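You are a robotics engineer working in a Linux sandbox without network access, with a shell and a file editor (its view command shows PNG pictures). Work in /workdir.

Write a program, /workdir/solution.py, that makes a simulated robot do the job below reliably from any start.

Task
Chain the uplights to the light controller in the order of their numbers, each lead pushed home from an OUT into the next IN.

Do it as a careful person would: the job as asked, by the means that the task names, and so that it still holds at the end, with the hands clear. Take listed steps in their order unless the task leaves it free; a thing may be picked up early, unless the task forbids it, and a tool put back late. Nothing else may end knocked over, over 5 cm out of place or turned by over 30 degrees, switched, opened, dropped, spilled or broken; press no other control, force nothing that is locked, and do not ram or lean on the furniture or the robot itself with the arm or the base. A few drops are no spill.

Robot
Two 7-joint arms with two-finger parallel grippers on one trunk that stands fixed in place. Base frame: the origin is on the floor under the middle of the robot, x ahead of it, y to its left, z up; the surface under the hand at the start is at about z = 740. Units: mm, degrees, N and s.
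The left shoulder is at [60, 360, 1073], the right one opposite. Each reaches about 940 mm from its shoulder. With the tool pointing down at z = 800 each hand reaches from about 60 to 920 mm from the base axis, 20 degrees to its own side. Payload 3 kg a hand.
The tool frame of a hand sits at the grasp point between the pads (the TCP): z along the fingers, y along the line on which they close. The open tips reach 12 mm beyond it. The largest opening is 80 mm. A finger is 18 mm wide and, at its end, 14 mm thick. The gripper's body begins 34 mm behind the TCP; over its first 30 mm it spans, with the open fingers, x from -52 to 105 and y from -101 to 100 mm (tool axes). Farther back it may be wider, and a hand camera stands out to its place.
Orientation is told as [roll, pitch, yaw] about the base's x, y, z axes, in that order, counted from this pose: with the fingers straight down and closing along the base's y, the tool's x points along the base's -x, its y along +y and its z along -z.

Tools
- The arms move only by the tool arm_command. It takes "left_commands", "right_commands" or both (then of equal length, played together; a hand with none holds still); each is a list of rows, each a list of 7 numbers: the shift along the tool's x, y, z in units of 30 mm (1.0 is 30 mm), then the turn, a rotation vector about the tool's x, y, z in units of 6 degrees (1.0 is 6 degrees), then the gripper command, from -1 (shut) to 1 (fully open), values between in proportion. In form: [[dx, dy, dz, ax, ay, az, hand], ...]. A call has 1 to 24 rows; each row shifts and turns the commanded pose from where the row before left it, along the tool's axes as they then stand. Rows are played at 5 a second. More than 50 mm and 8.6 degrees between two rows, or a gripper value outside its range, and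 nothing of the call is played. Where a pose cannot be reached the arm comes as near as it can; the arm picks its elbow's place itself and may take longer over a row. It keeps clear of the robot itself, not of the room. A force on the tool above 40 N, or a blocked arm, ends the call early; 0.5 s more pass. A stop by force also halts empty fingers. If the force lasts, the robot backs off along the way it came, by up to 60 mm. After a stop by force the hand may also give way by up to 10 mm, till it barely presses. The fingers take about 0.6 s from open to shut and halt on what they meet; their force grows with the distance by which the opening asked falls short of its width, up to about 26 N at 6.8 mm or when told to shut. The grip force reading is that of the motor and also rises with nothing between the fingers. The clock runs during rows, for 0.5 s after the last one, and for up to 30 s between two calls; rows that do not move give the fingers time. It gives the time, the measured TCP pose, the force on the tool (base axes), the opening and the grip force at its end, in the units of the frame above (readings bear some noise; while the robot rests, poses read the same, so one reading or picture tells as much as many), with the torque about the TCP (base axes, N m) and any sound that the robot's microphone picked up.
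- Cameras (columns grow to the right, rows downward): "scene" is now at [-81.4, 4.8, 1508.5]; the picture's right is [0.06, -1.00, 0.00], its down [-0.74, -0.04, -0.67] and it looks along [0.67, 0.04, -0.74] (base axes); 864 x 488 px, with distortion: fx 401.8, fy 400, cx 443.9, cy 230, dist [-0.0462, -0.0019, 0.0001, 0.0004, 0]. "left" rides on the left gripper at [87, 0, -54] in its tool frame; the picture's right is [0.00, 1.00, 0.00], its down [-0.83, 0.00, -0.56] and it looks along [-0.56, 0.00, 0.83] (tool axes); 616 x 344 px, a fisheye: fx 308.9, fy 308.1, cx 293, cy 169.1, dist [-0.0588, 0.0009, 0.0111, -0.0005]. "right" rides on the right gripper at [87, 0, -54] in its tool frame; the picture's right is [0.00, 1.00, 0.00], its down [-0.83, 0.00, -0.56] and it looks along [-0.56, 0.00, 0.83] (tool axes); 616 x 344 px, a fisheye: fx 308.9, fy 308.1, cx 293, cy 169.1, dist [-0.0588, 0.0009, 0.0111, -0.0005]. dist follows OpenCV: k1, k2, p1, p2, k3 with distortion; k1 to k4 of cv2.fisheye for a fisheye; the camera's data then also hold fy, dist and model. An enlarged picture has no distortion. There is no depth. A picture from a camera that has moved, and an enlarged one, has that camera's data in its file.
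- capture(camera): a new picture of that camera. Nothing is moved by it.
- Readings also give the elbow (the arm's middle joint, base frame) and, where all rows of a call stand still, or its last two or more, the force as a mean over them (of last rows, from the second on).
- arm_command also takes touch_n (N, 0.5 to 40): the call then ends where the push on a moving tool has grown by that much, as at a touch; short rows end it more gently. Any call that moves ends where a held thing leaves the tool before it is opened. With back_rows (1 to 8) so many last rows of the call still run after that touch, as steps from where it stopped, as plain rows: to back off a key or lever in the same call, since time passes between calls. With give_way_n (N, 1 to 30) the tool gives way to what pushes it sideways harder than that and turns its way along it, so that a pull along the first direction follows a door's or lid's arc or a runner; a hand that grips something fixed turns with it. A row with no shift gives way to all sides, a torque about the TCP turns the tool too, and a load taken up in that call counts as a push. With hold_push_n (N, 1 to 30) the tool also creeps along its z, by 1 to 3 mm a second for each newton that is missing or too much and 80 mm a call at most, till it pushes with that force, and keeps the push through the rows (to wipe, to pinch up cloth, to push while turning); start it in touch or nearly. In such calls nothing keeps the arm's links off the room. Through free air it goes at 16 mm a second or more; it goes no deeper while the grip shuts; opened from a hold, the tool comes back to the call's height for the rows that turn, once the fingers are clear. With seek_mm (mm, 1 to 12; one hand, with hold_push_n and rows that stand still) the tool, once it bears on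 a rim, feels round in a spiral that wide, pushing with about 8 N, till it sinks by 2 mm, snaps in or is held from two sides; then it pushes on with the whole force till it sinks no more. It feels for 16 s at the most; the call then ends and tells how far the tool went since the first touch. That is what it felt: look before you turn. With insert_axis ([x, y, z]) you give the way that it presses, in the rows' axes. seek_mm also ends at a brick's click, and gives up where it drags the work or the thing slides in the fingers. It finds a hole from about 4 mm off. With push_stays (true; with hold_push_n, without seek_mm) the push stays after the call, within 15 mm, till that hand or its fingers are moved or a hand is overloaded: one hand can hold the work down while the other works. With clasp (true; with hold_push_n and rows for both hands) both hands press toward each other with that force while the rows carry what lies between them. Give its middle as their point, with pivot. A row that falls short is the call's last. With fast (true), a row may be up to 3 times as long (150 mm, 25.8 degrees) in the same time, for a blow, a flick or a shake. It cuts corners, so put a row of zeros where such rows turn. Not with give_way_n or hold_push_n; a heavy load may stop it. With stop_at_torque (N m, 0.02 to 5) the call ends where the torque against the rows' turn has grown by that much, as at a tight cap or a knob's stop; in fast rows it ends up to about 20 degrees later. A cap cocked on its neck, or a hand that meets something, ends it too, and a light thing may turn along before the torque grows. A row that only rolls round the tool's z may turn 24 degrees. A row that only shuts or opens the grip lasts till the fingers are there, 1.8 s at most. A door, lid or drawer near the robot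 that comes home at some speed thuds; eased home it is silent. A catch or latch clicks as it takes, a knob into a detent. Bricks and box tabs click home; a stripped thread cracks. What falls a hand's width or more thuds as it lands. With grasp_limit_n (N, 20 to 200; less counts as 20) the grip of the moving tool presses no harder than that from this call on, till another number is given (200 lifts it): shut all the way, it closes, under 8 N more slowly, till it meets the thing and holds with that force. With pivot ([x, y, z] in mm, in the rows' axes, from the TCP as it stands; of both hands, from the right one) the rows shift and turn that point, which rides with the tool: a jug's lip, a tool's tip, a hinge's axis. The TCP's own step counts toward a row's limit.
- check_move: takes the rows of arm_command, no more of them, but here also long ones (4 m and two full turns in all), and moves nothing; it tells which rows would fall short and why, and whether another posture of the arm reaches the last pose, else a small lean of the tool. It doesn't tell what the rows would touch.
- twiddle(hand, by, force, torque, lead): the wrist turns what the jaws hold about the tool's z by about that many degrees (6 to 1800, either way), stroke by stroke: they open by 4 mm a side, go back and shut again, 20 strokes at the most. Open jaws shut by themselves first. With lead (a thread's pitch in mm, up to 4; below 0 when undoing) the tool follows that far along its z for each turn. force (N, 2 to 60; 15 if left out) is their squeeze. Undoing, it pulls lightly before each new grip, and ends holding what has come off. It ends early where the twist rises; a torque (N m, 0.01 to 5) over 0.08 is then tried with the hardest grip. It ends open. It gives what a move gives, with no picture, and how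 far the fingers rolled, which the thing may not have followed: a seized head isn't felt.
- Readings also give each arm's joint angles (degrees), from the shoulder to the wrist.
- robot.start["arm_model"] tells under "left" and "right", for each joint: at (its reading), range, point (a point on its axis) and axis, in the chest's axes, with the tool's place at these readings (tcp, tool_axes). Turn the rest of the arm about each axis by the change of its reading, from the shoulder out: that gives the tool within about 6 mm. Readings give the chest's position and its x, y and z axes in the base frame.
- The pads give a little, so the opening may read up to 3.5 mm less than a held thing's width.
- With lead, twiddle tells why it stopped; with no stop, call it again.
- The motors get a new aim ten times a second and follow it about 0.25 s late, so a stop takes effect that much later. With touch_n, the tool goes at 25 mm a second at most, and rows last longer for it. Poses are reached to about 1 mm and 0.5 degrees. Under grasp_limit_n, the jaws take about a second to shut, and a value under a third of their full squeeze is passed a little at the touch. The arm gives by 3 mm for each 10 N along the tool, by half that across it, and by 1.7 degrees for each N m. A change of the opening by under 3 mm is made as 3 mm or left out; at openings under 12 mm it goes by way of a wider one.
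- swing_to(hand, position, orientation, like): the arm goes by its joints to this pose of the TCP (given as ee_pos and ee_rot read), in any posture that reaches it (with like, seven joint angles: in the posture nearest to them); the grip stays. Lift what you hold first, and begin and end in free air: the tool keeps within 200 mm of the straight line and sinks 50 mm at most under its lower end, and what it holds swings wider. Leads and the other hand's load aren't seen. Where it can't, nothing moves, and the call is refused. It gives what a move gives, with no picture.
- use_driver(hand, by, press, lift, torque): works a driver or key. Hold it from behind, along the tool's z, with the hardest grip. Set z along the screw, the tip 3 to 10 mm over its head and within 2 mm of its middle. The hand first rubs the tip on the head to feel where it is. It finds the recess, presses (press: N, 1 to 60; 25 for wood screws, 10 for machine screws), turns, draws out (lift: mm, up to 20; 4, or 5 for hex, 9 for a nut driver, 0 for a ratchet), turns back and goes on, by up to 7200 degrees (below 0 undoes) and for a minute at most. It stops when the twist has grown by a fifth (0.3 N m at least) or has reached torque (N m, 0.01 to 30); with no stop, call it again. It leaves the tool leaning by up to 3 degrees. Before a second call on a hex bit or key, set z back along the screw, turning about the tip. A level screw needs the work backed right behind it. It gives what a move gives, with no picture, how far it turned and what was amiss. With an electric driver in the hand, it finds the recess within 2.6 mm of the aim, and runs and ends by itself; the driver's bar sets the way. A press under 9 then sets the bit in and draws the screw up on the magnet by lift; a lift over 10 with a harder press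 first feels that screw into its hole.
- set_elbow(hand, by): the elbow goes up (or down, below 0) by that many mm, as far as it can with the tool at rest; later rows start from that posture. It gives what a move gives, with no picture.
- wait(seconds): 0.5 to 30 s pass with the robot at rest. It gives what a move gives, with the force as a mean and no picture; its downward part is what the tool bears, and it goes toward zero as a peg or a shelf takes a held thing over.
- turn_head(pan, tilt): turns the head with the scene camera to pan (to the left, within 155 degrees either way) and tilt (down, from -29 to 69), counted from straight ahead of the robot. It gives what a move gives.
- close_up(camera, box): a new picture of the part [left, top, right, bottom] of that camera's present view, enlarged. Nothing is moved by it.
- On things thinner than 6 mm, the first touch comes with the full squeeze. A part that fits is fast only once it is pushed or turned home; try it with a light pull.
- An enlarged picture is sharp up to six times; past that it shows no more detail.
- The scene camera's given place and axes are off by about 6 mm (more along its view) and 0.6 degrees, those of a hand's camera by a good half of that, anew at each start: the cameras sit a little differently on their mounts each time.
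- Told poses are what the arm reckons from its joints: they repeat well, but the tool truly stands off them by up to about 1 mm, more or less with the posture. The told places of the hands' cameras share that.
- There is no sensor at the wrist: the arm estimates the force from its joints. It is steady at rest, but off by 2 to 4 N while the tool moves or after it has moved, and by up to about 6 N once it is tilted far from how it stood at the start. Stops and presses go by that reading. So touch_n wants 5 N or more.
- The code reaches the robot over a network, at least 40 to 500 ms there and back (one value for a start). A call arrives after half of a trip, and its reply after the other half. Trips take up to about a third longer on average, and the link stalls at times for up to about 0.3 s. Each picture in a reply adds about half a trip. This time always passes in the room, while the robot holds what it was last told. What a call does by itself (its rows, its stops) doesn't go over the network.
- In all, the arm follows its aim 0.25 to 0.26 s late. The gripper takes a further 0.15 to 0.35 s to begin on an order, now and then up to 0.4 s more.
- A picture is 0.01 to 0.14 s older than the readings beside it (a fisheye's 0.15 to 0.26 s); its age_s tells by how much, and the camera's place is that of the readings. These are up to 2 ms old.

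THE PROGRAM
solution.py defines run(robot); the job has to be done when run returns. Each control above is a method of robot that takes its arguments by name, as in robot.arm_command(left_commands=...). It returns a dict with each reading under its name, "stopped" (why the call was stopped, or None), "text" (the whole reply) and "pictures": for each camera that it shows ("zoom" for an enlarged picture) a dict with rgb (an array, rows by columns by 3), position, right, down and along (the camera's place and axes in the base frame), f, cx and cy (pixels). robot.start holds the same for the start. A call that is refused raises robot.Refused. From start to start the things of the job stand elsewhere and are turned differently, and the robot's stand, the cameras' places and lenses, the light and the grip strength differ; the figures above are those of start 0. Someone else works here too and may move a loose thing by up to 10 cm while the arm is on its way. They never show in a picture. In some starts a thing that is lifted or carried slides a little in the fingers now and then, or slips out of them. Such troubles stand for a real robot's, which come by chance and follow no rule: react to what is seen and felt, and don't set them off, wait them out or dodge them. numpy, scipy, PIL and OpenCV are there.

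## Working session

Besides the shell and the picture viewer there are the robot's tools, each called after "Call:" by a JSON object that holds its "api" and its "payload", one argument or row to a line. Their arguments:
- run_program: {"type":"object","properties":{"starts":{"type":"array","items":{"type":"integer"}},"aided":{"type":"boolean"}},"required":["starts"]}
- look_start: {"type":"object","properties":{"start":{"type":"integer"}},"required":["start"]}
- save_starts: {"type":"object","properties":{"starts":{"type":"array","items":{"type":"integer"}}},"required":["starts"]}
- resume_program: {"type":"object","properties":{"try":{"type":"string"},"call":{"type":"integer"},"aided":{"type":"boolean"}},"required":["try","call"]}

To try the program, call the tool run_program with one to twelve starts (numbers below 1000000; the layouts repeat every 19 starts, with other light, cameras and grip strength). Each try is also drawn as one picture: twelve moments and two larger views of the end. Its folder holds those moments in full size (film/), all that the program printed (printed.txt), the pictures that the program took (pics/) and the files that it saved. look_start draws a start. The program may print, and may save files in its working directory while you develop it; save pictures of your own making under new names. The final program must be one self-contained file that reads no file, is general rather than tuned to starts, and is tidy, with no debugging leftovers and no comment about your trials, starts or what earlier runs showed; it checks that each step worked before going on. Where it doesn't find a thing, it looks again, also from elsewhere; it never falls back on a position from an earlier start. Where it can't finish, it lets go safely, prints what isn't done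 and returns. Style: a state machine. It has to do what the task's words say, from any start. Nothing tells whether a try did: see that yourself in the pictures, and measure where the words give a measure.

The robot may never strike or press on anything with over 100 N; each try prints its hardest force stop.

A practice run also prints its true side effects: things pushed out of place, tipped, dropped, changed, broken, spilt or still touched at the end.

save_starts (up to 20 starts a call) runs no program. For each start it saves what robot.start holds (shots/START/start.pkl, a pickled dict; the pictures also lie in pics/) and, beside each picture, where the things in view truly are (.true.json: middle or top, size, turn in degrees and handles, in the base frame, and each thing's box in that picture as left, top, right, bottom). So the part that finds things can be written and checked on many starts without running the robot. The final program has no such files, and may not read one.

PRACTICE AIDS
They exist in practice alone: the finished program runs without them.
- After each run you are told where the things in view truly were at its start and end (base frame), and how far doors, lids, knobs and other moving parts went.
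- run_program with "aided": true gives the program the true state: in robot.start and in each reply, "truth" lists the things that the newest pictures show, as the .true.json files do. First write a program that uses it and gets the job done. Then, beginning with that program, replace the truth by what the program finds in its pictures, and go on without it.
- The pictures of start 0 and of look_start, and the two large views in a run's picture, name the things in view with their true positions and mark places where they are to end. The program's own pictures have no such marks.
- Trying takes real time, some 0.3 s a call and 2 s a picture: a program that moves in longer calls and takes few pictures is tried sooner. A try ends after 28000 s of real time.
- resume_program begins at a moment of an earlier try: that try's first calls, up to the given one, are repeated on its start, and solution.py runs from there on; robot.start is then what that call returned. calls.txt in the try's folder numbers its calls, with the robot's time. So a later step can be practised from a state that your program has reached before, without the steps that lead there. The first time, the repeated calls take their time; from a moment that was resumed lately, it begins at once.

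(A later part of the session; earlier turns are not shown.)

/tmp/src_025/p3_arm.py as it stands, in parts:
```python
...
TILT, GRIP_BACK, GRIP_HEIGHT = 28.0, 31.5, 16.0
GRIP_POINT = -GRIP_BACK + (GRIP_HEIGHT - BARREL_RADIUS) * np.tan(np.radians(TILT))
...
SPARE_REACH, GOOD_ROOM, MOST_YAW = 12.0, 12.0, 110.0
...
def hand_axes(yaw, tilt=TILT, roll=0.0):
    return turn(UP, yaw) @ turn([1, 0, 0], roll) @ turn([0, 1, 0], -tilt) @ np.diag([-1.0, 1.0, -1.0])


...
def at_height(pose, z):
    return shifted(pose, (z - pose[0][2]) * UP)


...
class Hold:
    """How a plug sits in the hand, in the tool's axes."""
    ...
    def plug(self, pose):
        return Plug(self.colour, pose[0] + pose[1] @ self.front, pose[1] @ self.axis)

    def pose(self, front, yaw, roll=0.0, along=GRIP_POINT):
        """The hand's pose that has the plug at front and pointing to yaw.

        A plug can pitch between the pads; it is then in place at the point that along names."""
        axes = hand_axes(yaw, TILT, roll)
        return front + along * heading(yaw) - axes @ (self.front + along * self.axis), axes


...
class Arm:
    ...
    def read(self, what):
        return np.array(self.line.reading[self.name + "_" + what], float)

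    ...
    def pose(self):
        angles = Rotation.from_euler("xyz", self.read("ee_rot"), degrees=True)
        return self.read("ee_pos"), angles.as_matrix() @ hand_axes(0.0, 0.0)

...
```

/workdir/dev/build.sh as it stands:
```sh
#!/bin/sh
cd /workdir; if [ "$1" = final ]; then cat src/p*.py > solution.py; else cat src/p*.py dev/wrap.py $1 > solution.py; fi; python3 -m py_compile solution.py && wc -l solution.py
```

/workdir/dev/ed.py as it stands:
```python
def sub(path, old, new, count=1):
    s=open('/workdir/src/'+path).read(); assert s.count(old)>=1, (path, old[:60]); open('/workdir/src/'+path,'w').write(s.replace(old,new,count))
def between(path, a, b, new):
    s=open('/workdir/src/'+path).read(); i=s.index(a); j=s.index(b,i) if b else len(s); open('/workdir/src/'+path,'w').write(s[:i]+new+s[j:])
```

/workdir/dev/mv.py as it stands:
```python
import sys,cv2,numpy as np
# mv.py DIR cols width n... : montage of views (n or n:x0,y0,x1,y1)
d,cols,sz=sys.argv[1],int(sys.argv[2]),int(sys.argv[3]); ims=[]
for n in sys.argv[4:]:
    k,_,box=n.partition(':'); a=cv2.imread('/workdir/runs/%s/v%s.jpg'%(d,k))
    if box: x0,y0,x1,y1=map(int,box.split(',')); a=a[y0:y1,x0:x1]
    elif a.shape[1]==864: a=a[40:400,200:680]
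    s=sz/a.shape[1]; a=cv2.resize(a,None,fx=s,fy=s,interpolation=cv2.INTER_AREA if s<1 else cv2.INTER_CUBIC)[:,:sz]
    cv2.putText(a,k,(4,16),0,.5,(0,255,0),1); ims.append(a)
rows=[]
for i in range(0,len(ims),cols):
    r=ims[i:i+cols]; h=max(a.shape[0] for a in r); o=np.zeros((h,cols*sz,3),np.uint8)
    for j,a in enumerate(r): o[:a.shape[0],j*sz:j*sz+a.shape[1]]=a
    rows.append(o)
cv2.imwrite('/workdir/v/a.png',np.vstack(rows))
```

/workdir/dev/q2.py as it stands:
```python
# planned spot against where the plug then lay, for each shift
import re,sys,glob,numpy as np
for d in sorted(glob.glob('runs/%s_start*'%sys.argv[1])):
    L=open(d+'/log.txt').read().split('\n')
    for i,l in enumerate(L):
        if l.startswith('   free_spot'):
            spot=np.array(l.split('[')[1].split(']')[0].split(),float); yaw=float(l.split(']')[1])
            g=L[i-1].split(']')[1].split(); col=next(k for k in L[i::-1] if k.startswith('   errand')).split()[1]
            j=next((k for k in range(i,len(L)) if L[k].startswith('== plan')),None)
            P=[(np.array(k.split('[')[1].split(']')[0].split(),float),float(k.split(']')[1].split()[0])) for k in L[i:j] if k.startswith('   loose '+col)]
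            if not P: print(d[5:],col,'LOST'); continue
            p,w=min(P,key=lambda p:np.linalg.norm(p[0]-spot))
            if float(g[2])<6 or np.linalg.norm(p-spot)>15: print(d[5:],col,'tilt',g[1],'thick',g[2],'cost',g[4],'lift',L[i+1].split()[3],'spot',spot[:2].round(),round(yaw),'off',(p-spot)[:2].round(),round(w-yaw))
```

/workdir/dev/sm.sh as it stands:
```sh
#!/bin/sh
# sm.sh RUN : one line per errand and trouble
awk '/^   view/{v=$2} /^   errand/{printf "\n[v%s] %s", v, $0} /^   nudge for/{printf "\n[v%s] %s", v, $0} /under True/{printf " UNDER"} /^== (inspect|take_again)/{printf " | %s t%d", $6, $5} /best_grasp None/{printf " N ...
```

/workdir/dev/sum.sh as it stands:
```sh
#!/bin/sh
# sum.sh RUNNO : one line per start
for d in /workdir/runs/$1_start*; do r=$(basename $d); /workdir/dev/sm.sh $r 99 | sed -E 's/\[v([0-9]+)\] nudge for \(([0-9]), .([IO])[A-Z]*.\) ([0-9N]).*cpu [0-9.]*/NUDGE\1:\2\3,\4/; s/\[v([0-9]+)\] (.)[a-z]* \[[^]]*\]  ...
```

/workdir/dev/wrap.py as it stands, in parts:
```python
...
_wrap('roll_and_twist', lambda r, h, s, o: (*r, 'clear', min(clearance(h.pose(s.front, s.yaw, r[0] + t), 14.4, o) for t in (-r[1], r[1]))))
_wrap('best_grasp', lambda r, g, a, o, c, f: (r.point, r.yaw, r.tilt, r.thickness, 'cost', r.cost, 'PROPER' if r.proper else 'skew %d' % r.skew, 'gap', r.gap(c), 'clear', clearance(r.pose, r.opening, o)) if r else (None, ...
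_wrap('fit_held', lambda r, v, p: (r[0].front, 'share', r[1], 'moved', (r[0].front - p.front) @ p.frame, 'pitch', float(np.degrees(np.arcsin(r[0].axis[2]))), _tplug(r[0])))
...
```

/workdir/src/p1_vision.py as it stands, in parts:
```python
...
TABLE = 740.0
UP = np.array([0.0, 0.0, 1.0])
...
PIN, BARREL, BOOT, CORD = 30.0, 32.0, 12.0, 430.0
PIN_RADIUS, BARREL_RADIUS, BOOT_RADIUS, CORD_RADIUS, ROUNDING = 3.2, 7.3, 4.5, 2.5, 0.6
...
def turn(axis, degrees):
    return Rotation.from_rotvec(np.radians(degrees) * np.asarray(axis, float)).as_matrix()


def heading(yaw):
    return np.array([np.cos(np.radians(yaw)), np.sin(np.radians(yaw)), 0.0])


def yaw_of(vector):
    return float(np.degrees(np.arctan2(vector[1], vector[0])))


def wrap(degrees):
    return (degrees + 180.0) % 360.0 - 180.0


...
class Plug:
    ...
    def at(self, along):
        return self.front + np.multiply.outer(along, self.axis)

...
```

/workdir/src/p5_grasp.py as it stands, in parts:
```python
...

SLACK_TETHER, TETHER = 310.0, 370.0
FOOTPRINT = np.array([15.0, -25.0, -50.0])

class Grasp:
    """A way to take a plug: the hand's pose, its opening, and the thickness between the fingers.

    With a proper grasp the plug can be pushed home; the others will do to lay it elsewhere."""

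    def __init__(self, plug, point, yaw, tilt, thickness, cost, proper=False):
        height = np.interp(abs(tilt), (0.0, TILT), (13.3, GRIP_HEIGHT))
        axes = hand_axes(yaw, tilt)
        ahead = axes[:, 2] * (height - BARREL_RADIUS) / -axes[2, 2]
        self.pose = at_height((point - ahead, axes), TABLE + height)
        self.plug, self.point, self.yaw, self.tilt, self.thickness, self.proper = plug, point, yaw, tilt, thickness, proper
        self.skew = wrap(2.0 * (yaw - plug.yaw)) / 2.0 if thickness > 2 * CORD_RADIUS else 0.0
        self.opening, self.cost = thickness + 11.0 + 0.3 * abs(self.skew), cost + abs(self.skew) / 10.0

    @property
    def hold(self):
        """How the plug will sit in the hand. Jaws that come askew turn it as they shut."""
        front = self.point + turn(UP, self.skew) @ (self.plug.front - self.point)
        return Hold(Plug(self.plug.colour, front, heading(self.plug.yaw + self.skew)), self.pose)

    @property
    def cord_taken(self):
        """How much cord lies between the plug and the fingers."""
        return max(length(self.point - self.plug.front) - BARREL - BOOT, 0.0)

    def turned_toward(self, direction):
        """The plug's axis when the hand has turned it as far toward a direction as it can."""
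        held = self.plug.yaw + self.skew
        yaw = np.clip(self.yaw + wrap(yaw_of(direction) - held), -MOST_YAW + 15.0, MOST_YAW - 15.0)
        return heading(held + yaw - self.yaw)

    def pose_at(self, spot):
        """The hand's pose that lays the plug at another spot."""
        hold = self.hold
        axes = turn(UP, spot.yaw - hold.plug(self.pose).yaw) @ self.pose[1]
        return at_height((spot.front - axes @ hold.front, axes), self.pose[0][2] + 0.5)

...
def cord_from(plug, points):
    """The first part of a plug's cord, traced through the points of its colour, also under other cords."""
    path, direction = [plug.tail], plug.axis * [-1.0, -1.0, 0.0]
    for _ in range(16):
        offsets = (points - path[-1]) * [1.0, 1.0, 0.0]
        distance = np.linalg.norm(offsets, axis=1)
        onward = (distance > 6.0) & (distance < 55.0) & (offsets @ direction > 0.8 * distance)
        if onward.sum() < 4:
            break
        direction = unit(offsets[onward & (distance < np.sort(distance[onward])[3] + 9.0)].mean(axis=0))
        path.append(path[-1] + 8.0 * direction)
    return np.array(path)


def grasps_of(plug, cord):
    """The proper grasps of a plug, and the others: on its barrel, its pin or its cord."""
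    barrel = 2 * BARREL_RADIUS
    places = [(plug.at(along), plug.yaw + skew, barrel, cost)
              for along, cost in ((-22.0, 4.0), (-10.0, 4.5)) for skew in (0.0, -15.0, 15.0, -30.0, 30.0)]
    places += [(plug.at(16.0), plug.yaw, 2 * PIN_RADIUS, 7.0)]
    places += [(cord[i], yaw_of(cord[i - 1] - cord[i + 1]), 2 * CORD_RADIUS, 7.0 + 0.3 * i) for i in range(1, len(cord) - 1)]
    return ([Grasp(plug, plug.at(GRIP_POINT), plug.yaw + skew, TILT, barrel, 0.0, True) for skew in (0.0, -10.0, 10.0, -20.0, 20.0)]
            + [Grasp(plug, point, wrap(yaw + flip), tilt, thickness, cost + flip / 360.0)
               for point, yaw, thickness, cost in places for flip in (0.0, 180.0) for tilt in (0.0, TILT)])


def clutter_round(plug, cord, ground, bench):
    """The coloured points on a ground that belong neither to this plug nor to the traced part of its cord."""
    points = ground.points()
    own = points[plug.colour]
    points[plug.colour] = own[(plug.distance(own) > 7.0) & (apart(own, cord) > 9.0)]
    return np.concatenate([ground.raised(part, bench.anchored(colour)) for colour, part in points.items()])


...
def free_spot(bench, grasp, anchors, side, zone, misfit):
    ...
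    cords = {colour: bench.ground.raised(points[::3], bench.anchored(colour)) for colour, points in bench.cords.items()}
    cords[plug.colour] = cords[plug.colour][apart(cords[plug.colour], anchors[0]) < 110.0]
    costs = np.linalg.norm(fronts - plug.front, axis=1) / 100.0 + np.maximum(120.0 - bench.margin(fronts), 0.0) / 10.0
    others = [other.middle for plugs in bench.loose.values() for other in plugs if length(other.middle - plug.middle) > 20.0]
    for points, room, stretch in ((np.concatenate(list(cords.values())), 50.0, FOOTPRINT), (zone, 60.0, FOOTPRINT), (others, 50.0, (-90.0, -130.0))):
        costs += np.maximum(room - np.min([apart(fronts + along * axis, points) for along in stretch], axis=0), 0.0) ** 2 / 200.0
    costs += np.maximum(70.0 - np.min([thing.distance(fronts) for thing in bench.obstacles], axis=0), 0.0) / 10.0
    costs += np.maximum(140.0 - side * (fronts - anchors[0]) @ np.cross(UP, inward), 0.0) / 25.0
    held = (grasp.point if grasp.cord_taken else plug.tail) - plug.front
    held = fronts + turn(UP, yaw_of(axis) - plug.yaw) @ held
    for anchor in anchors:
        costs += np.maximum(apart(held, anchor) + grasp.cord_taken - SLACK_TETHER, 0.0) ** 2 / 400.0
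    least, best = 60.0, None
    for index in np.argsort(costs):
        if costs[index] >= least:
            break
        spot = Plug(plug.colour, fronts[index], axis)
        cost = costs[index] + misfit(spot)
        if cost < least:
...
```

Call:
{"api": "resume_program", "payload": {
  "try": "025_start39",
  "call": 135
}}

```text
start 39: the program ran to its end; ended at 589 s after 157 calls; force stops 0; side effects: none; picture: runs/026_start39/film.png
truly, at the start (base frame, mm): red lead middle [599.0, 282.0, 743.0]; red plug middle [753.0, 338.0, 747.0], turned -110.0 degrees; red plug middle [682.0, 140.0, 747.0], turned -110.0 degrees; blue lead middle [495.0, -200.0, 743.0]; blue plug middle [622.0, -95.0, 747.0], turned -90.0 degrees; blue plug middle [622.0, -305.0, 747.0], turned -90.0 degrees; yellow lead middle [410.0, -218.0, 738.0]; yellow plug middle [560.0, -153.0, 748.0], turned -106.0 degrees; yellow plug middle [501.0, -352.0, 747.0], turned -105.0 degrees; uplight middle [803.0, 9.0, 819.0], turned -82.0 degrees; light controller middle [807.0, 195.0, 785.0], turned -89.0 degrees
truly, at the end (base frame, mm): red lead middle [625.0, 11.0, 772.0]; red plug middle [730.0, 144.0, 790.0], turned -87.0 degrees; red plug middle [731.0, -107.0, 790.0], turned 70.0 degrees; blue lead middle [595.0, -49.0, 763.0]; blue plug middle [729.0, 30.0, 790.0], turned -83.0 degrees; blue plug middle [710.0, -165.0, 790.0], turned -110.0 degrees; yellow lead middle [617.0, -170.0, 778.0]; yellow plug middle [738.0, -31.0, 790.0], turned -83.0 degrees; yellow plug middle [731.0, -307.0, 790.0], turned -93.0 degrees
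```

```bash
cd /workdir; dev/sum.sh 026; python3 dev/q2.py 026; python3 dev/q1.py 026; grep -h "best_grasp\|free_spot\|shifting True" runs/026_start39/log.txt | head -12; python3 dev/mv.py 026_start39 3 500 1 4 7 8 11 12
```

```text
39: ; 2r>1I r CORD SHIFT SHED; 5r>1I r*; 10b>1O r*; 14y>3I r*; 18y>2O r*; real 616.83; 
026_start39 red tilt 0.00 thick 5.00 cost 11.50 lift 4 spot [679. -39.] -3 off [-39. -73.] -57
026_start39 gaps ['-0.2', '1.4', '0.8', '1.6', '1.4', '1.6'] 
   best_grasp [582.7  23.8 747.3] -4.01 0.00 5.00 cost 11.50 skew 0 gap 1.47 clear 48.30
   free_spot [679.1 -39.1 747.3] -3.36
   shifting True lifting 4 place [535.0   8.0 753.8] top [605.9   2.9 954.2]
   best_grasp [624.5 -86.9 747.3] -60.12 28.00 14.60 cost 0.00 PROPER gap 31.54 clear 13.80
   best_grasp [ 609.5 -288.8  747.3] -46.86 28.00 14.60 cost 0.00 PROPER gap 37.36 clear 13.80
   best_grasp [ 465.8 -386.6  747.3] 3.42 28.00 14.60 cost 0.00 PROPER gap 94.82 clear 13.80
   best_grasp [ 535.6 -200.0  747.3] 4.94 28.00 14.60 cost 0.00 PROPER gap 54.01 clear 13.80
```

View /workdir/v/a.png

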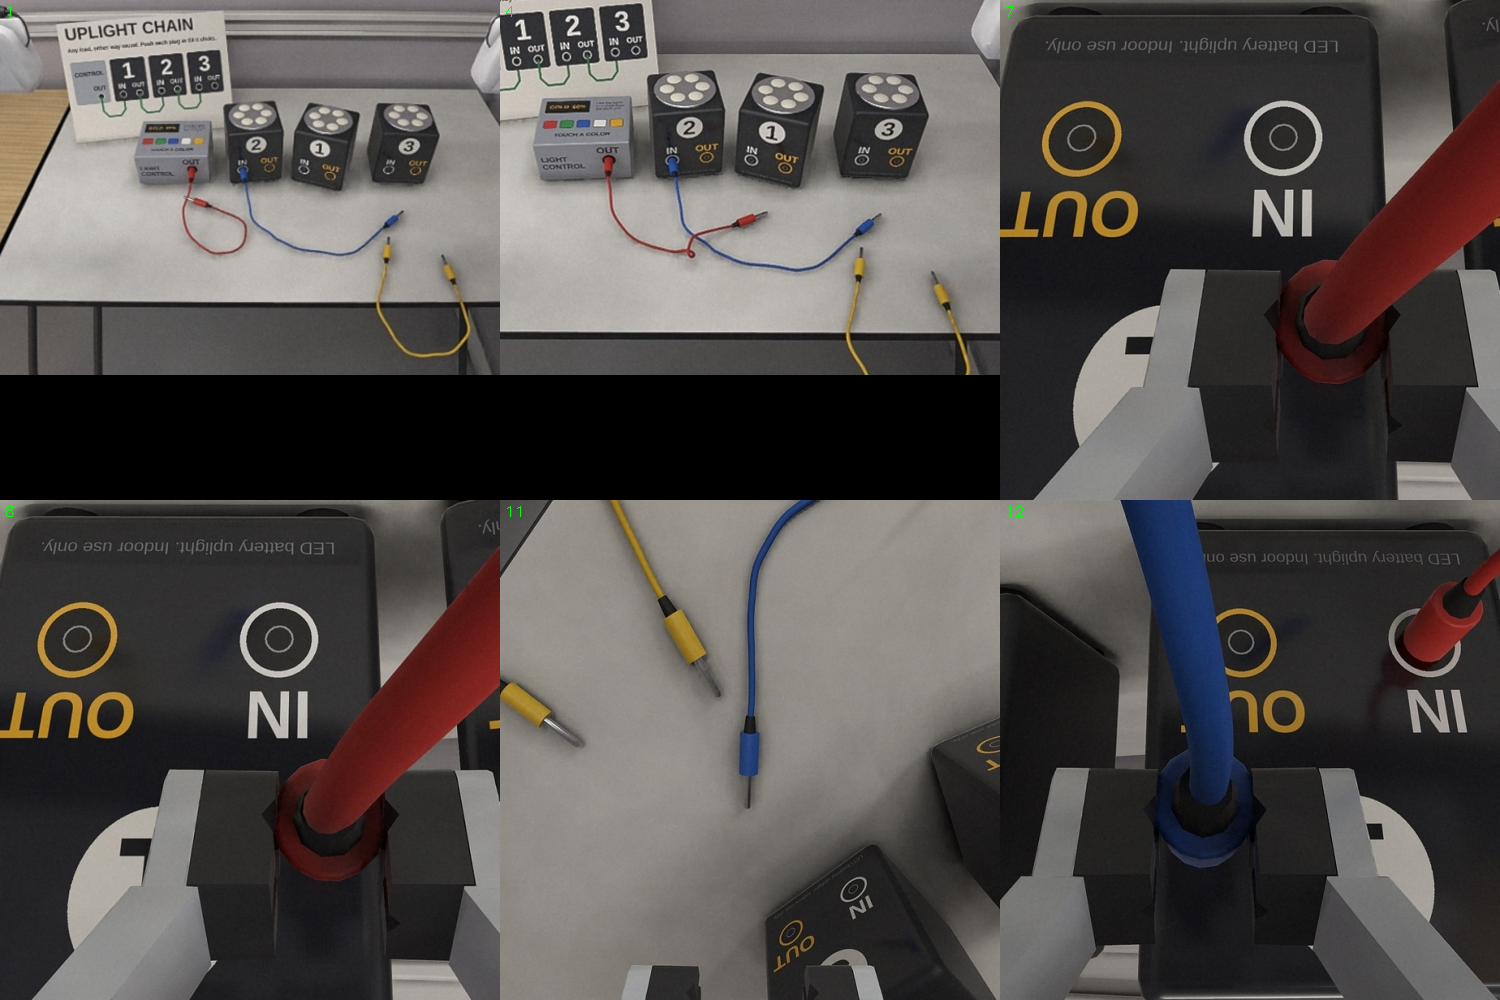

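```bash
cd /workdir && python3 - <<'E'
exec(open('dev/ed.py').read())
between('p5_grasp.py','class Grasp:','    def pose_at(self, spot):','''class Grasp:
    """A way to take a plug at a point that lies so far along its lead, where that will then run toward yaw.

    With a proper grasp the plug can be pushed home; the others will do to lay it elsewhere.
    Jaws that come askew turn the plug as they shut, and a cord that is lifted straightens."""

    def __init__(self, plug, point, along, yaw, tilt, flip, cost):
        self.plug, self.point, self.yaw, self.tilt = plug, point, wrap(yaw + flip), tilt
        self.proper = along == GRIP_POINT
        self.cord_taken = max(-along - BARREL - BOOT, 0.0)
        self.thickness = 2 * (CORD_RADIUS if self.cord_taken else PIN_RADIUS if along > 0.0 else BARREL_RADIUS)
        skew = 0.0 if self.cord_taken else abs(wrap(yaw - plug.yaw))
        self.opening, self.cost = self.thickness + 11.0 + 0.3 * skew, cost + skew / 10.0 + flip / 360.0
        axes, height = hand_axes(self.yaw, tilt), np.interp(tilt, (0.0, TILT), (13.3, GRIP_HEIGHT))
        ahead = axes[:, 2] * (height - BARREL_RADIUS) / -axes[2, 2]
        self.pose = at_height((point - ahead, axes), TABLE + height)
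        self.hold = Hold(Plug(plug.colour, point - along * heading(yaw), heading(yaw)), self.pose)

    def turned_toward(self, direction):
        """The plug's axis when the hand has turned it as far toward a direction as it can."""
        held = self.hold.plug(self.pose).yaw
        yaw = np.clip(self.yaw + wrap(yaw_of(direction) - held), -MOST_YAW + 15.0, MOST_YAW - 15.0)
        return heading(held + yaw - self.yaw)

''')
sub('p5_grasp.py','''        hold = self.hold
        axes = turn(UP, spot.yaw - hold.plug(self.pose).yaw) @ self.pose[1]
        return at_height((spot.front - axes @ hold.front, axes)''','''        axes = turn(UP, spot.yaw - self.hold.plug(self.pose).yaw) @ self.pose[1]
        return at_height((spot.front - axes @ self.hold.front, axes)''')
between('p5_grasp.py','    barrel = 2 * BARREL_RADIUS\n','def clutter_round','''    proper = [Grasp(plug, plug.at(GRIP_POINT), GRIP_POINT, plug.yaw + skew, TILT, 0.0, 0.0) for skew in (0.0, -10.0, 10.0, -20.0, 20.0)]
    places = [(plug.at(along), along, plug.yaw + skew, cost)
              for along, cost in ((-22.0, 4.0), (-10.0, 4.5)) for skew in (0.0, -15.0, 15.0, -30.0, 30.0)]
    places += [(plug.at(16.0), 16.0, plug.yaw, 7.0)]
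    places += [(cord[i], -BARREL - BOOT - CORD_STEP * i, yaw_of(cord[i - 1] - cord[i + 1]), 7.0 + 0.3 * i) for i in range(1, len(cord) - 1)]
    return proper + [Grasp(plug, *place, tilt, flip, cost) for *place, cost in places for flip in (0.0, 180.0) for tilt in (0.0, TILT)]


''')
sub('p5_grasp.py','path[-1] + 8.0 * direction','path[-1] + CORD_STEP * direction')
sub('p5_grasp.py','SLACK_TETHER, TETHER = 310.0, 370.0','SLACK_TETHER, TETHER, CORD_STEP = 310.0, 370.0, 8.0')
between('p5_grasp.py','    held = (grasp.point if','    for anchor in anchors:','''    held = fronts - (BARREL + BOOT + grasp.cord_taken) * axis
''')
s=open('dev/wrap.py').read().replace("'skew %d' % r.skew","'skew %d' % wrap(r.yaw - r.plug.yaw)"); open('dev/wrap.py','w').write(s)
E
dev/lg.sh 026_start39 | awk '/== aim/{n++} n==1||n==2' | head -36; grep -c "== aim" runs/02[45]*/log.txt | tr '\n' ' '
```

```text
== aim #34 t 347.30 right (1, 'IN') red J [94, 69, -67, 108, 45, 50, 72] op 13.60
 locate_device uplight [ 730.0 -139.3 739.0] -19.58 share 0.87 moved [ 2.0 -0.4 -1.2] -0.08 
 fit_plug (held) 0.74
 fit_plug (held) 0.74
 fit_held [662.8 -67.6 851.9] share 0.74 moved [-0.3 1.2 0.1] pitch -1.36 
== enter #37 t 350.40 right (1, 'IN') red J [90, 56, -59, 115, 50, 25, 25] op 13.60
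 roll_and_twist 28.50 12.00 9.31 clear 11.96
 ! arm_command #41 stopped in row 5 (right hand): touch
 #41 d -0.49 off [-0.9 1.4] F [-1.3 -0.0 -0.2] | 
== aim #42 t 360.30 right (1, 'IN') red J [67, 44, -34, 110, 128, 9, -51] op 13.90
 locate_device uplight [ 730.3 -139.4 739.1] -19.65 share 0.87 moved [ 0.3 -0.2 0.1] -0.07 
 fit_plug (held) 0.82
 fit_plug (held) 0.82
 fit_held [666.3 -68.5 850.7] share 0.82 moved [ 0.8 0.1 -0.3] pitch -1.40 
== enter #45 t 363.10 right (1, 'IN') red J [87, 53, -56, 115, 45, 23, 28] op 13.90
 roll_and_twist 28.50 12.00 9.31 clear 12.42
 #47 d -4.21 off [-1.1 0.6] F [ 1.1 0.4 -0.6] | 
 #48 d -3.82 off [-0.2 1.0] F [ 0.1 -0.9 -0.2] | 
 ! arm_command #49 stopped in row 11 (right hand): touch
 #49 d 11.77 off [-0.5 1.0] F [-1.2 0.2 -0.2] | 
== push #49 t 372.60 right (1, 'IN') red J [58, 52, -32, 101, 121, 12, -45] op 13.90
 #50 d 13.31 off [ 0.2 -0.1] F [ 0.3 -0.4 -1.4] | 
 #51 d 16.11 off [0.3 0.3] F [-0.2 -0.2 -0.4] | 
 #52 d 17.95 off [0.2 0.2] F [ 7.1 2.0 -2.2] | 
 #53 d 19.03 off [0.8 0.1] F [ 6.9 0.1 -0.1] | 
 #54 d 19.18 off [0.5 0.1] F [12.2 3.5 -1.7] | 
 #55 d 19.43 off [0.4 0.1] F [12.8 2.3 -1.4] | 
 #56 d 19.93 off [ 0.6 -0.1] F [11.6 2.1 0.2] | 
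 #57 d 23.74 off [ 0.3 -0.0] F [ 8.4 -0.8 1.9] | 
 #58 d 26.19 off [-0.0 0.5] F [10.2 -1.0 -3.7] | 
 #59 d 28.07 off [0.1 0.3] F [10.0 -0.0 -3.0] | 
 ! arm_command #60 None snap
 #60 d 29.51 off [ 0.7 -0.2] F [ 7.8 -1.4 -3.3] | 
== let_go #60 t 401.20 right (1, 'IN') red J [4, 52, 30, 104, 55, -23, -17] op 13.90
== survey #62 t 405.40
 swing right [ 380.0 -340.0 1200.0] J [1, -44, 2, 139, 1, 85, 2] off [0] dt 2.60
runs/024_start22/log.txt:6 runs/024_start23/log.txt:6 runs/024_start24/log.txt:0 runs/024_start28/log.txt:6 runs/024_start29/log.txt:6 runs/024_start30/log.txt:6 runs/024_start31/log.txt:6 runs/024_start32/log.txt:6 runs/024_start33/log.txt:7 runs/024_start35/log.txt:6 runs/024_start36/log.txt:6 runs/024_start37/log.txt:6 runs/025_start24/log.txt:6 runs/025_start38/log.txt:6 runs/025_start39/log.txt:2 runs/025_start40/log.txt:6 runs/025_start41/log.txt:6 runs/025_start42/log.txt:6 runs/025_start44/log.txt:6 runs/025_start45/log.txt:6 runs/025_start46/log.txt:6 runs/025_start47/log.txt:6 runs/025_start49/log.txt:6 runs/025_start72/log.txt:6 
```

```bash
cd /workdir && dev/build.sh && cp -r src /tmp/src_027 && time python3 dev/ng.py '025_start4[16]' && python3 -m pyflakes solution.py | head
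```

```text
1985 solution.py
Traceback (most recent call last):
  File "/workdir/dev/ng.py", line 23, in <module>
    cv2.putText(a,'t%d c%.1f gap %.1f%s'%(g.tilt,g.cost,g.gap(cl),' P'*g.proper),(3,254),0,.45,(255,0,255),1)
                                                                  ~~~~^~~~~~~~~
TypeError: can't multiply sequence by non-int of type 'numpy.bool'

real	0m6.666s
user	0m6.328s
sys	0m0.312s
```

```bash
cd /workdir && sed -i "s/' P'\*g.proper/' P'*bool(g.proper)/" dev/ng.py && python3 dev/ng.py '025_start4[16]' && python3 dev/o7.py 1 6 2>&1 | tail -8 | cut -c1-200; python3 -m pyflakes solution.py 2>&1 | head -5
```

```text
Traceback (most recent call last):
  File "/workdir/dev/o7.py", line 16, in <module>
    f=find_devices(v,'uplight');
TypeError: find_devices() missing 1 required positional argument: 'count'
python3.13: No module named pyflakes
```

Call:
{"api": "run_program", "payload": {
  "starts": [43,48,50,51,52,54,55,56,58,61,63,91]
}}

```text
start 43: the program ran to its end; ended at 558 s after 266 calls; force stops 1, the hardest at 40 N; side effects: none; picture: runs/027_start43/film.png
truly, at the start (base frame, mm): red lead middle [454.0, 202.0, 743.0]; red plug middle [510.0, 356.0, 747.0], turned -60.0 degrees; red plug middle [615.0, 175.0, 747.0], turned -60.0 degrees; blue lead middle [451.0, -60.0, 743.0]; blue plug middle [548.0, 79.0, 747.0], turned -68.0 degrees; blue plug middle [594.0, -112.0, 747.0], turned -68.0 degrees; yellow lead middle [493.0, -252.0, 743.0]; yellow plug middle [642.0, -185.0, 747.0], turned -104.0 degrees; yellow plug middle [589.0, -386.0, 747.0], turned -106.0 degrees; light controller middle [801.0, 236.0, 785.0], turned -86.0 degrees; uplight middle [770.0, 35.0, 819.0], turned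 -88.0 degrees; uplight middle [749.0, -299.0, 819.0], turned -89.0 degrees; uplight middle [811.0, -127.0, 819.0], turned -101.0 degrees
truly, at the end (base frame, mm): red lead middle [619.0, 55.0, 773.0]; red plug middle [727.0, 186.0, 790.0], turned -86.0 degrees; red plug middle [749.0, -82.0, 790.0], turned -101.0 degrees; blue lead middle [597.0, -54.0, 764.0]; blue plug middle [710.0, 46.0, 790.0], turned -76.0 degrees; blue plug middle [736.0, -143.0, 790.0], turned -101.0 degrees; yellow lead middle [584.0, -146.0, 766.0]; yellow plug middle [727.0, -14.0, 790.0], turned -75.0 degrees; yellow plug middle [678.0, -269.0, 790.0], turned -89.0 degrees

start 48: the program ran to its end; ended at 461 s after 222 calls; force stops 0; side effects: none; picture: runs/027_start48/film.png
truly, at the start (base frame, mm): red lead middle [431.0, 326.0, 742.0]; red plug middle [590.0, 366.0, 747.0], turned -115.0 degrees; red plug middle [500.0, 177.0, 747.0], turned -115.0 degrees; blue lead middle [499.0, 46.0, 743.0]; blue plug middle [640.0, 131.0, 747.0], turned -98.0 degrees; blue plug middle [609.0, -76.0, 747.0], turned -98.0 degrees; yellow lead middle [511.0, -302.0, 743.0]; yellow plug middle [549.0, -142.0, 747.0], turned -53.0 degrees; yellow plug middle [676.0, -310.0, 747.0], turned -53.0 degrees; light controller middle [786.0, 306.0, 785.0], turned -90.0 degrees; uplight middle [795.0, 97.0, 819.0], turned -95.0 degrees
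truly, at the end (base frame, mm): red lead middle [613.0, 122.0, 769.0]; red plug middle [709.0, 261.0, 790.0], turned -90.0 degrees; red plug middle [743.0, -21.0, 790.0], turned -97.0 degrees; blue lead middle [609.0, 35.0, 763.0]; blue plug middle [728.0, 133.0, 790.0], turned -95.0 degrees; blue plug middle [734.0, -82.0, 790.0], turned -97.0 degrees; yellow lead middle [611.0, -54.0, 767.0]; yellow plug middle [723.0, 72.0, 790.0], turned -95.0 degrees; yellow plug middle [732.0, -182.0, 790.0], turned -89.0 degrees

start 50: the program ran to its end; ended at 520 s after 265 calls; force stops 0; side effects: none; picture: runs/027_start50/film.png
truly, at the start (base frame, mm): red lead middle [491.0, 255.0, 743.0]; red plug middle [586.0, 389.0, 747.0], turned -75.0 degrees; red plug middle [640.0, 187.0, 747.0], turned -75.0 degrees; blue lead middle [549.0, 24.0, 743.0]; blue plug middle [665.0, 141.0, 747.0], turned -85.0 degrees; blue plug middle [685.0, -68.0, 747.0], turned -85.0 degrees; yellow lead middle [517.0, -211.0, 743.0]; yellow plug middle [669.0, -148.0, 747.0], turned -107.0 degrees; yellow plug middle [607.0, -348.0, 747.0], turned -107.0 degrees; light controller middle [822.0, 261.0, 785.0], turned -84.0 degrees; uplight middle [818.0, 77.0, 819.0], turned -91.0 degrees
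truly, at the end (base frame, mm): red lead middle [643.0, 81.0, 769.0]; red plug middle [750.0, 208.0, 790.0], turned -84.0 degrees; red plug middle [777.0, -38.0, 790.0], turned -95.0 degrees; blue lead middle [637.0, 7.0, 763.0]; blue plug middle [748.0, 109.0, 790.0], turned -91.0 degrees; blue plug middle [773.0, -99.0, 790.0], turned -95.0 degrees; yellow lead middle [649.0, -85.0, 767.0]; yellow plug middle [748.0, 47.0, 790.0], turned -90.0 degrees; yellow plug middle [785.0, -200.0, 790.0], turned -86.0 degrees
Setback in enter: the pin misses the socket

start 51: the program ran to its end; ended at 470 s after 248 calls; force stops 0; side effects: none; picture: runs/027_start51/film.png
truly, at the start (base frame, mm): red lead middle [426.0, 381.0, 741.0]; red plug middle [536.0, 502.0, 747.0], turned -82.0 degrees; red plug middle [565.0, 295.0, 747.0], turned -82.0 degrees; blue lead middle [508.0, 179.0, 743.0]; blue plug middle [664.0, 231.0, 747.0], turned -111.0 degrees; blue plug middle [588.0, 35.0, 747.0], turned -111.0 degrees; yellow lead middle [404.0, -23.0, 736.0]; yellow plug middle [521.0, 91.0, 748.0], turned -85.0 degrees; yellow plug middle [539.0, -116.0, 747.0], turned -85.0 degrees; uplight middle [812.0, -111.0, 819.0], turned -91.0 degrees; uplight middle [781.0, 37.0, 819.0], turned -88.0 degrees; light controller middle [791.0, 384.0, 785.0], turned -89.0 degrees
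truly, at the end (base frame, mm): red lead middle [600.0, 201.0, 765.0]; red plug middle [714.0, 338.0, 790.0], turned -89.0 degrees; red plug middle [711.0, 66.0, 790.0], turned -88.0 degrees; blue lead middle [607.0, 119.0, 763.0]; blue plug middle [743.0, 224.0, 790.0], turned -91.0 degrees; blue plug middle [712.0, 4.0, 790.0], turned -88.0 degrees; yellow lead middle [621.0, 45.0, 772.0]; yellow plug middle [742.0, 162.0, 790.0], turned -91.0 degrees; yellow plug middle [743.0, -79.0, 790.0], turned -90.0 degrees

start 52: the program ran to its end; ended at 494 s after 254 calls; force stops 0; side effects: none; picture: runs/027_start52/film.png
truly, at the start (base frame, mm): red lead middle [504.0, 437.0, 743.0]; red plug middle [654.0, 503.0, 747.0], turned -106.0 degrees; red plug middle [597.0, 301.0, 747.0], turned -106.0 degrees; blue lead middle [468.0, 124.0, 743.0]; blue plug middle [590.0, 235.0, 747.0], turned -87.0 degrees; blue plug middle [599.0, 25.0, 747.0], turned -87.0 degrees; yellow lead middle [454.0, -137.0, 743.0]; yellow plug middle [604.0, -69.0, 747.0], turned -105.0 degrees; yellow plug middle [549.0, -271.0, 747.0], turned -105.0 degrees; uplight middle [736.0, -161.0, 819.0], turned -107.0 degrees; light controller middle [730.0, 359.0, 785.0], turned -84.0 degrees; uplight middle [763.0, 34.0, 819.0], turned -87.0 degrees; uplight middle [754.0, 186.0, 819.0], turned -88.0 degrees
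truly, at the end (base frame, mm): red lead middle [556.0, 176.0, 769.0]; red plug middle [692.0, 62.0, 790.0], turned -87.0 degrees; red plug middle [659.0, 307.0, 790.0], turned 96.0 degrees; blue lead middle [567.0, 104.0, 764.0]; blue plug middle [684.0, 215.0, 790.0], turned -88.0 degrees; blue plug middle [694.0, 0.0, 790.0], turned -88.0 degrees; yellow lead middle [562.0, 33.0, 770.0]; yellow plug middle [685.0, 153.0, 790.0], turned -88.0 degrees; yellow plug middle [678.0, -111.0, 790.0], turned -107.0 degrees

start 54: the program ran to its end; ended at 432 s after 226 calls; force stops 0; side effects: none; picture: runs/027_start54/film.png
truly, at the start (base frame, mm): red lead middle [460.0, 301.0, 743.0]; red plug middle [603.0, 381.0, 747.0], turned -101.0 degrees; red plug middle [565.0, 175.0, 747.0], turned -101.0 degrees; blue lead middle [488.0, -17.0, 743.0]; blue plug middle [603.0, 101.0, 747.0], turned -84.0 degrees; blue plug middle [625.0, -108.0, 747.0], turned -84.0 degrees; yellow lead middle [505.0, -385.0, 743.0]; yellow plug middle [576.0, -236.0, 747.0], turned -65.0 degrees; yellow plug middle [665.0, -426.0, 747.0], turned -65.0 degrees; uplight middle [789.0, -297.0, 819.0], turned -92.0 degrees; uplight middle [783.0, -110.0, 819.0], turned -88.0 degrees; uplight middle [789.0, 46.0, 819.0], turned -83.0 degrees
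truly, at the end (base frame, mm): red lead middle [587.0, 41.0, 769.0]; red plug middle [712.0, -81.0, 790.0], turned -88.0 degrees; red plug middle [699.0, 170.0, 790.0], turned 95.0 degrees; blue lead middle [592.0, -43.0, 764.0]; blue plug middle [716.0, 69.0, 790.0], turned -83.0 degrees; blue plug middle [714.0, -143.0, 790.0], turned -88.0 degrees; yellow lead middle [603.0, -130.0, 775.0]; yellow plug middle [723.0, 7.0, 790.0], turned -83.0 degrees; yellow plug middle [721.0, -263.0, 790.0], turned -93.0 degrees

start 55: the program ran to its end; ended at 469 s after 240 calls; force stops 0; side effects: none; picture: runs/027_start55/film.png
truly, at the start (base frame, mm): red lead middle [524.0, 240.0, 743.0]; red plug middle [623.0, 371.0, 747.0], turned -77.0 degrees; red plug middle [670.0, 166.0, 747.0], turned -77.0 degrees; blue lead middle [542.0, -37.0, 743.0]; blue plug middle [618.0, 108.0, 747.0], turned -67.0 degrees; blue plug middle [699.0, -85.0, 747.0], turned -67.0 degrees; yellow lead middle [507.0, -265.0, 743.0]; yellow plug middle [646.0, -176.0, 747.0], turned -97.0 degrees; yellow plug middle [620.0, -385.0, 747.0], turned -97.0 degrees; uplight middle [810.0, -282.0, 819.0], turned -91.0 degrees
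truly, at the end (base frame, mm): red lead middle [655.0, 64.0, 768.0]; red plug middle [761.0, 208.0, 790.0], turned -84.0 degrees; red plug middle [774.0, -77.0, 790.0], turned -96.0 degrees; blue lead middle [653.0, -13.0, 764.0]; blue plug middle [777.0, 86.0, 790.0], turned -99.0 degrees; blue plug middle [768.0, -138.0, 790.0], turned -96.0 degrees; yellow lead middle [642.0, -103.0, 768.0]; yellow plug middle [766.0, 25.0, 790.0], turned -100.0 degrees; yellow plug middle [740.0, -250.0, 790.0], turned -91.0 degrees

start 56: the program ran to its end; ended at 471 s after 232 calls; force stops 0; side effects: none; picture: runs/027_start56/film.png
truly, at the start (base frame, mm): red lead middle [411.0, 326.0, 743.0]; red plug middle [486.0, 473.0, 747.0], turned -67.0 degrees; red plug middle [568.0, 280.0, 747.0], turned -67.0 degrees; blue lead middle [446.0, 91.0, 743.0]; blue plug middle [561.0, 209.0, 747.0], turned -84.0 degrees; blue plug middle [583.0, 0.0, 747.0], turned -84.0 degrees; yellow lead middle [432.0, -233.0, 743.0]; yellow plug middle [512.0, -89.0, 747.0], turned -69.0 degrees; yellow plug middle [588.0, -285.0, 747.0], turned -69.0 degrees; uplight middle [737.0, 163.0, 819.0], turned -80.0 degrees; light controller middle [727.0, 349.0, 785.0], turned -95.0 degrees; uplight middle [747.0, -197.0, 819.0], turned -103.0 degrees; uplight middle [731.0, -11.0, 819.0], turned -102.0 degrees
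truly, at the end (base frame, mm): red lead middle [544.0, 181.0, 770.0]; red plug middle [646.0, 311.0, 790.0], turned -95.0 degrees; red plug middle [670.0, 33.0, 790.0], turned -102.0 degrees; blue lead middle [534.0, 80.0, 763.0]; blue plug middle [662.0, 181.0, 790.0], turned -80.0 degrees; blue plug middle [657.0, -27.0, 790.0], turned -101.0 degrees; yellow lead middle [560.0, -18.0, 770.0]; yellow plug middle [674.0, 121.0, 790.0], turned -81.0 degrees; yellow plug middle [685.0, -151.0, 790.0], turned -102.0 degrees

start 58: the program ran to its end; ended at 521 s after 266 calls; force stops 0; side effects: none; picture: runs/027_start58/film.png
truly, at the start (base frame, mm): red lead middle [599.0, 282.0, 743.0]; red plug middle [753.0, 338.0, 747.0], turned -110.0 degrees; red plug middle [682.0, 141.0, 747.0], turned -110.0 degrees; blue lead middle [495.0, -200.0, 743.0]; blue plug middle [622.0, -95.0, 747.0], turned -90.0 degrees; blue plug middle [622.0, -305.0, 747.0], turned -90.0 degrees; yellow lead middle [410.0, -218.0, 738.0]; yellow plug middle [560.0, -153.0, 748.0], turned -106.0 degrees; yellow plug middle [502.0, -352.0, 747.0], turned -105.0 degrees; light controller middle [807.0, 195.0, 785.0], turned -89.0 degrees; uplight middle [803.0, 9.0, 819.0], turned -82.0 degrees; uplight middle [800.0, -341.0, 819.0], turned -93.0 degrees; uplight middle [787.0, -160.0, 819.0], turned -110.0 degrees
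truly, at the end (base frame, mm): red lead middle [612.0, 33.0, 769.0]; red plug middle [730.0, 149.0, 790.0], turned -89.0 degrees; red plug middle [731.0, -107.0, 790.0], turned -109.0 degrees; blue lead middle [595.0, -51.0, 763.0]; blue plug middle [730.0, 31.0, 790.0], turned -83.0 degrees; blue plug middle [711.0, -165.0, 790.0], turned -110.0 degrees; yellow lead middle [618.0, -172.0, 772.0]; yellow plug middle [738.0, -31.0, 790.0], turned -83.0 degrees; yellow plug middle [732.0, -306.0, 790.0], turned -93.0 degrees

start 61: the program ran to its end; ended at 608 s after 310 calls; force stops 0; side effects: none; picture: runs/027_start61/film.png
truly, at the start (base frame, mm): red lead middle [477.0, 185.0, 743.0]; red plug middle [564.0, 324.0, 747.0], turned -72.0 degrees; red plug middle [630.0, 125.0, 747.0], turned -72.0 degrees; blue lead middle [476.0, -170.0, 744.0]; blue plug middle [614.0, -79.0, 747.0], turned -96.0 degrees; blue plug middle [591.0, -289.0, 748.0], turned -96.0 degrees; yellow lead middle [530.0, -351.0, 743.0]; yellow plug middle [683.0, -289.0, 747.0], turned -108.0 degrees; yellow plug middle [619.0, -489.0, 747.0], turned -108.0 degrees; light controller middle [786.0, 178.0, 785.0], turned -94.0 degrees; uplight middle [807.0, -1.0, 819.0], turned -87.0 degrees; uplight middle [850.0, -334.0, 819.0], turned -94.0 degrees
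truly, at the end (base frame, mm): red lead middle [592.0, 13.0, 766.0]; red plug middle [706.0, 138.0, 790.0], turned -93.0 degrees; red plug middle [709.0, -121.0, 790.0], turned -93.0 degrees; blue lead middle [598.0, -72.0, 762.0]; blue plug middle [735.0, 27.0, 790.0], turned -87.0 degrees; blue plug middle [707.0, -183.0, 790.0], turned -93.0 degrees; yellow lead middle [640.0, -177.0, 779.0]; yellow plug middle [782.0, -298.0, 790.0], turned 86.0 degrees; yellow plug middle [739.0, -36.0, 790.0], turned -87.0 degrees

start 63: the program ran to its end; ended at 566 s after 246 calls; force stops 0; side effects: none; picture: runs/027_start63/film.png
truly, at the start (base frame, mm): red lead middle [403.0, 395.0, 737.0]; red plug middle [539.0, 485.0, 747.0], turned -96.0 degrees; red plug middle [516.0, 278.0, 747.0], turned -96.0 degrees; blue lead middle [470.0, 40.0, 744.0]; blue plug middle [590.0, 142.0, 747.0], turned -89.0 degrees; blue plug middle [605.0, -57.0, 747.0], turned -89.0 degrees; yellow lead middle [499.0, -52.0, 743.0]; yellow plug middle [597.0, 80.0, 747.0], turned -77.0 degrees; yellow plug middle [648.0, -124.0, 747.0], turned -78.0 degrees; uplight middle [832.0, -142.0, 819.0], turned -113.0 degrees; light controller middle [796.0, 374.0, 785.0], turned -83.0 degrees; uplight middle [774.0, 40.0, 819.0], turned -83.0 degrees; uplight middle [756.0, 198.0, 819.0], turned -91.0 degrees
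truly, at the end (base frame, mm): red lead middle [595.0, 186.0, 772.0]; red plug middle [725.0, 320.0, 790.0], turned -83.0 degrees; red plug middle [701.0, 62.0, 790.0], turned -83.0 degrees; blue lead middle [579.0, 107.0, 763.0]; blue plug middle [686.0, 231.0, 790.0], turned -91.0 degrees; blue plug middle [708.0, 1.0, 790.0], turned -83.0 degrees; yellow lead middle [625.0, 26.0, 763.0]; yellow plug middle [685.0, 169.0, 790.0], turned -91.0 degrees; yellow plug middle [780.0, -111.0, 790.0], turned -97.0 degrees

start 91: the program ran to its end; ended at 625 s after 277 calls; force stops 0; side effects: none; picture: runs/027_start91/film.png
truly, at the start (base frame, mm): red lead middle [518.0, 258.0, 743.0]; red plug middle [596.0, 403.0, 747.0], turned -68.0 degrees; red plug middle [674.0, 208.0, 747.0], turned -68.0 degrees; blue lead middle [509.0, 17.0, 743.0]; blue plug middle [638.0, 113.0, 747.0], turned -94.0 degrees; blue plug middle [632.0, -103.0, 747.0], turned -98.0 degrees; yellow lead middle [564.0, -188.0, 744.0]; yellow plug middle [630.0, -28.0, 747.0], turned -59.0 degrees; yellow plug middle [720.0, -228.0, 747.0], turned -61.0 degrees; uplight middle [814.0, -65.0, 819.0], turned -87.0 degrees; light controller middle [834.0, 270.0, 785.0], turned -95.0 degrees
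truly, at the end (base frame, mm): red lead middle [638.0, 106.0, 764.0]; red plug middle [753.0, 232.0, 790.0], turned -94.0 degrees; red plug middle [751.0, -29.0, 790.0], turned -93.0 degrees; blue lead middle [651.0, 31.0, 763.0]; blue plug middle [792.0, 128.0, 790.0], turned -95.0 degrees; blue plug middle [748.0, -92.0, 790.0], turned -92.0 degrees; yellow lead middle [695.0, -71.0, 780.0]; yellow plug middle [784.0, 66.0, 790.0], turned -95.0 degrees; yellow plug middle [834.0, -221.0, 790.0], turned -102.0 degrees
```

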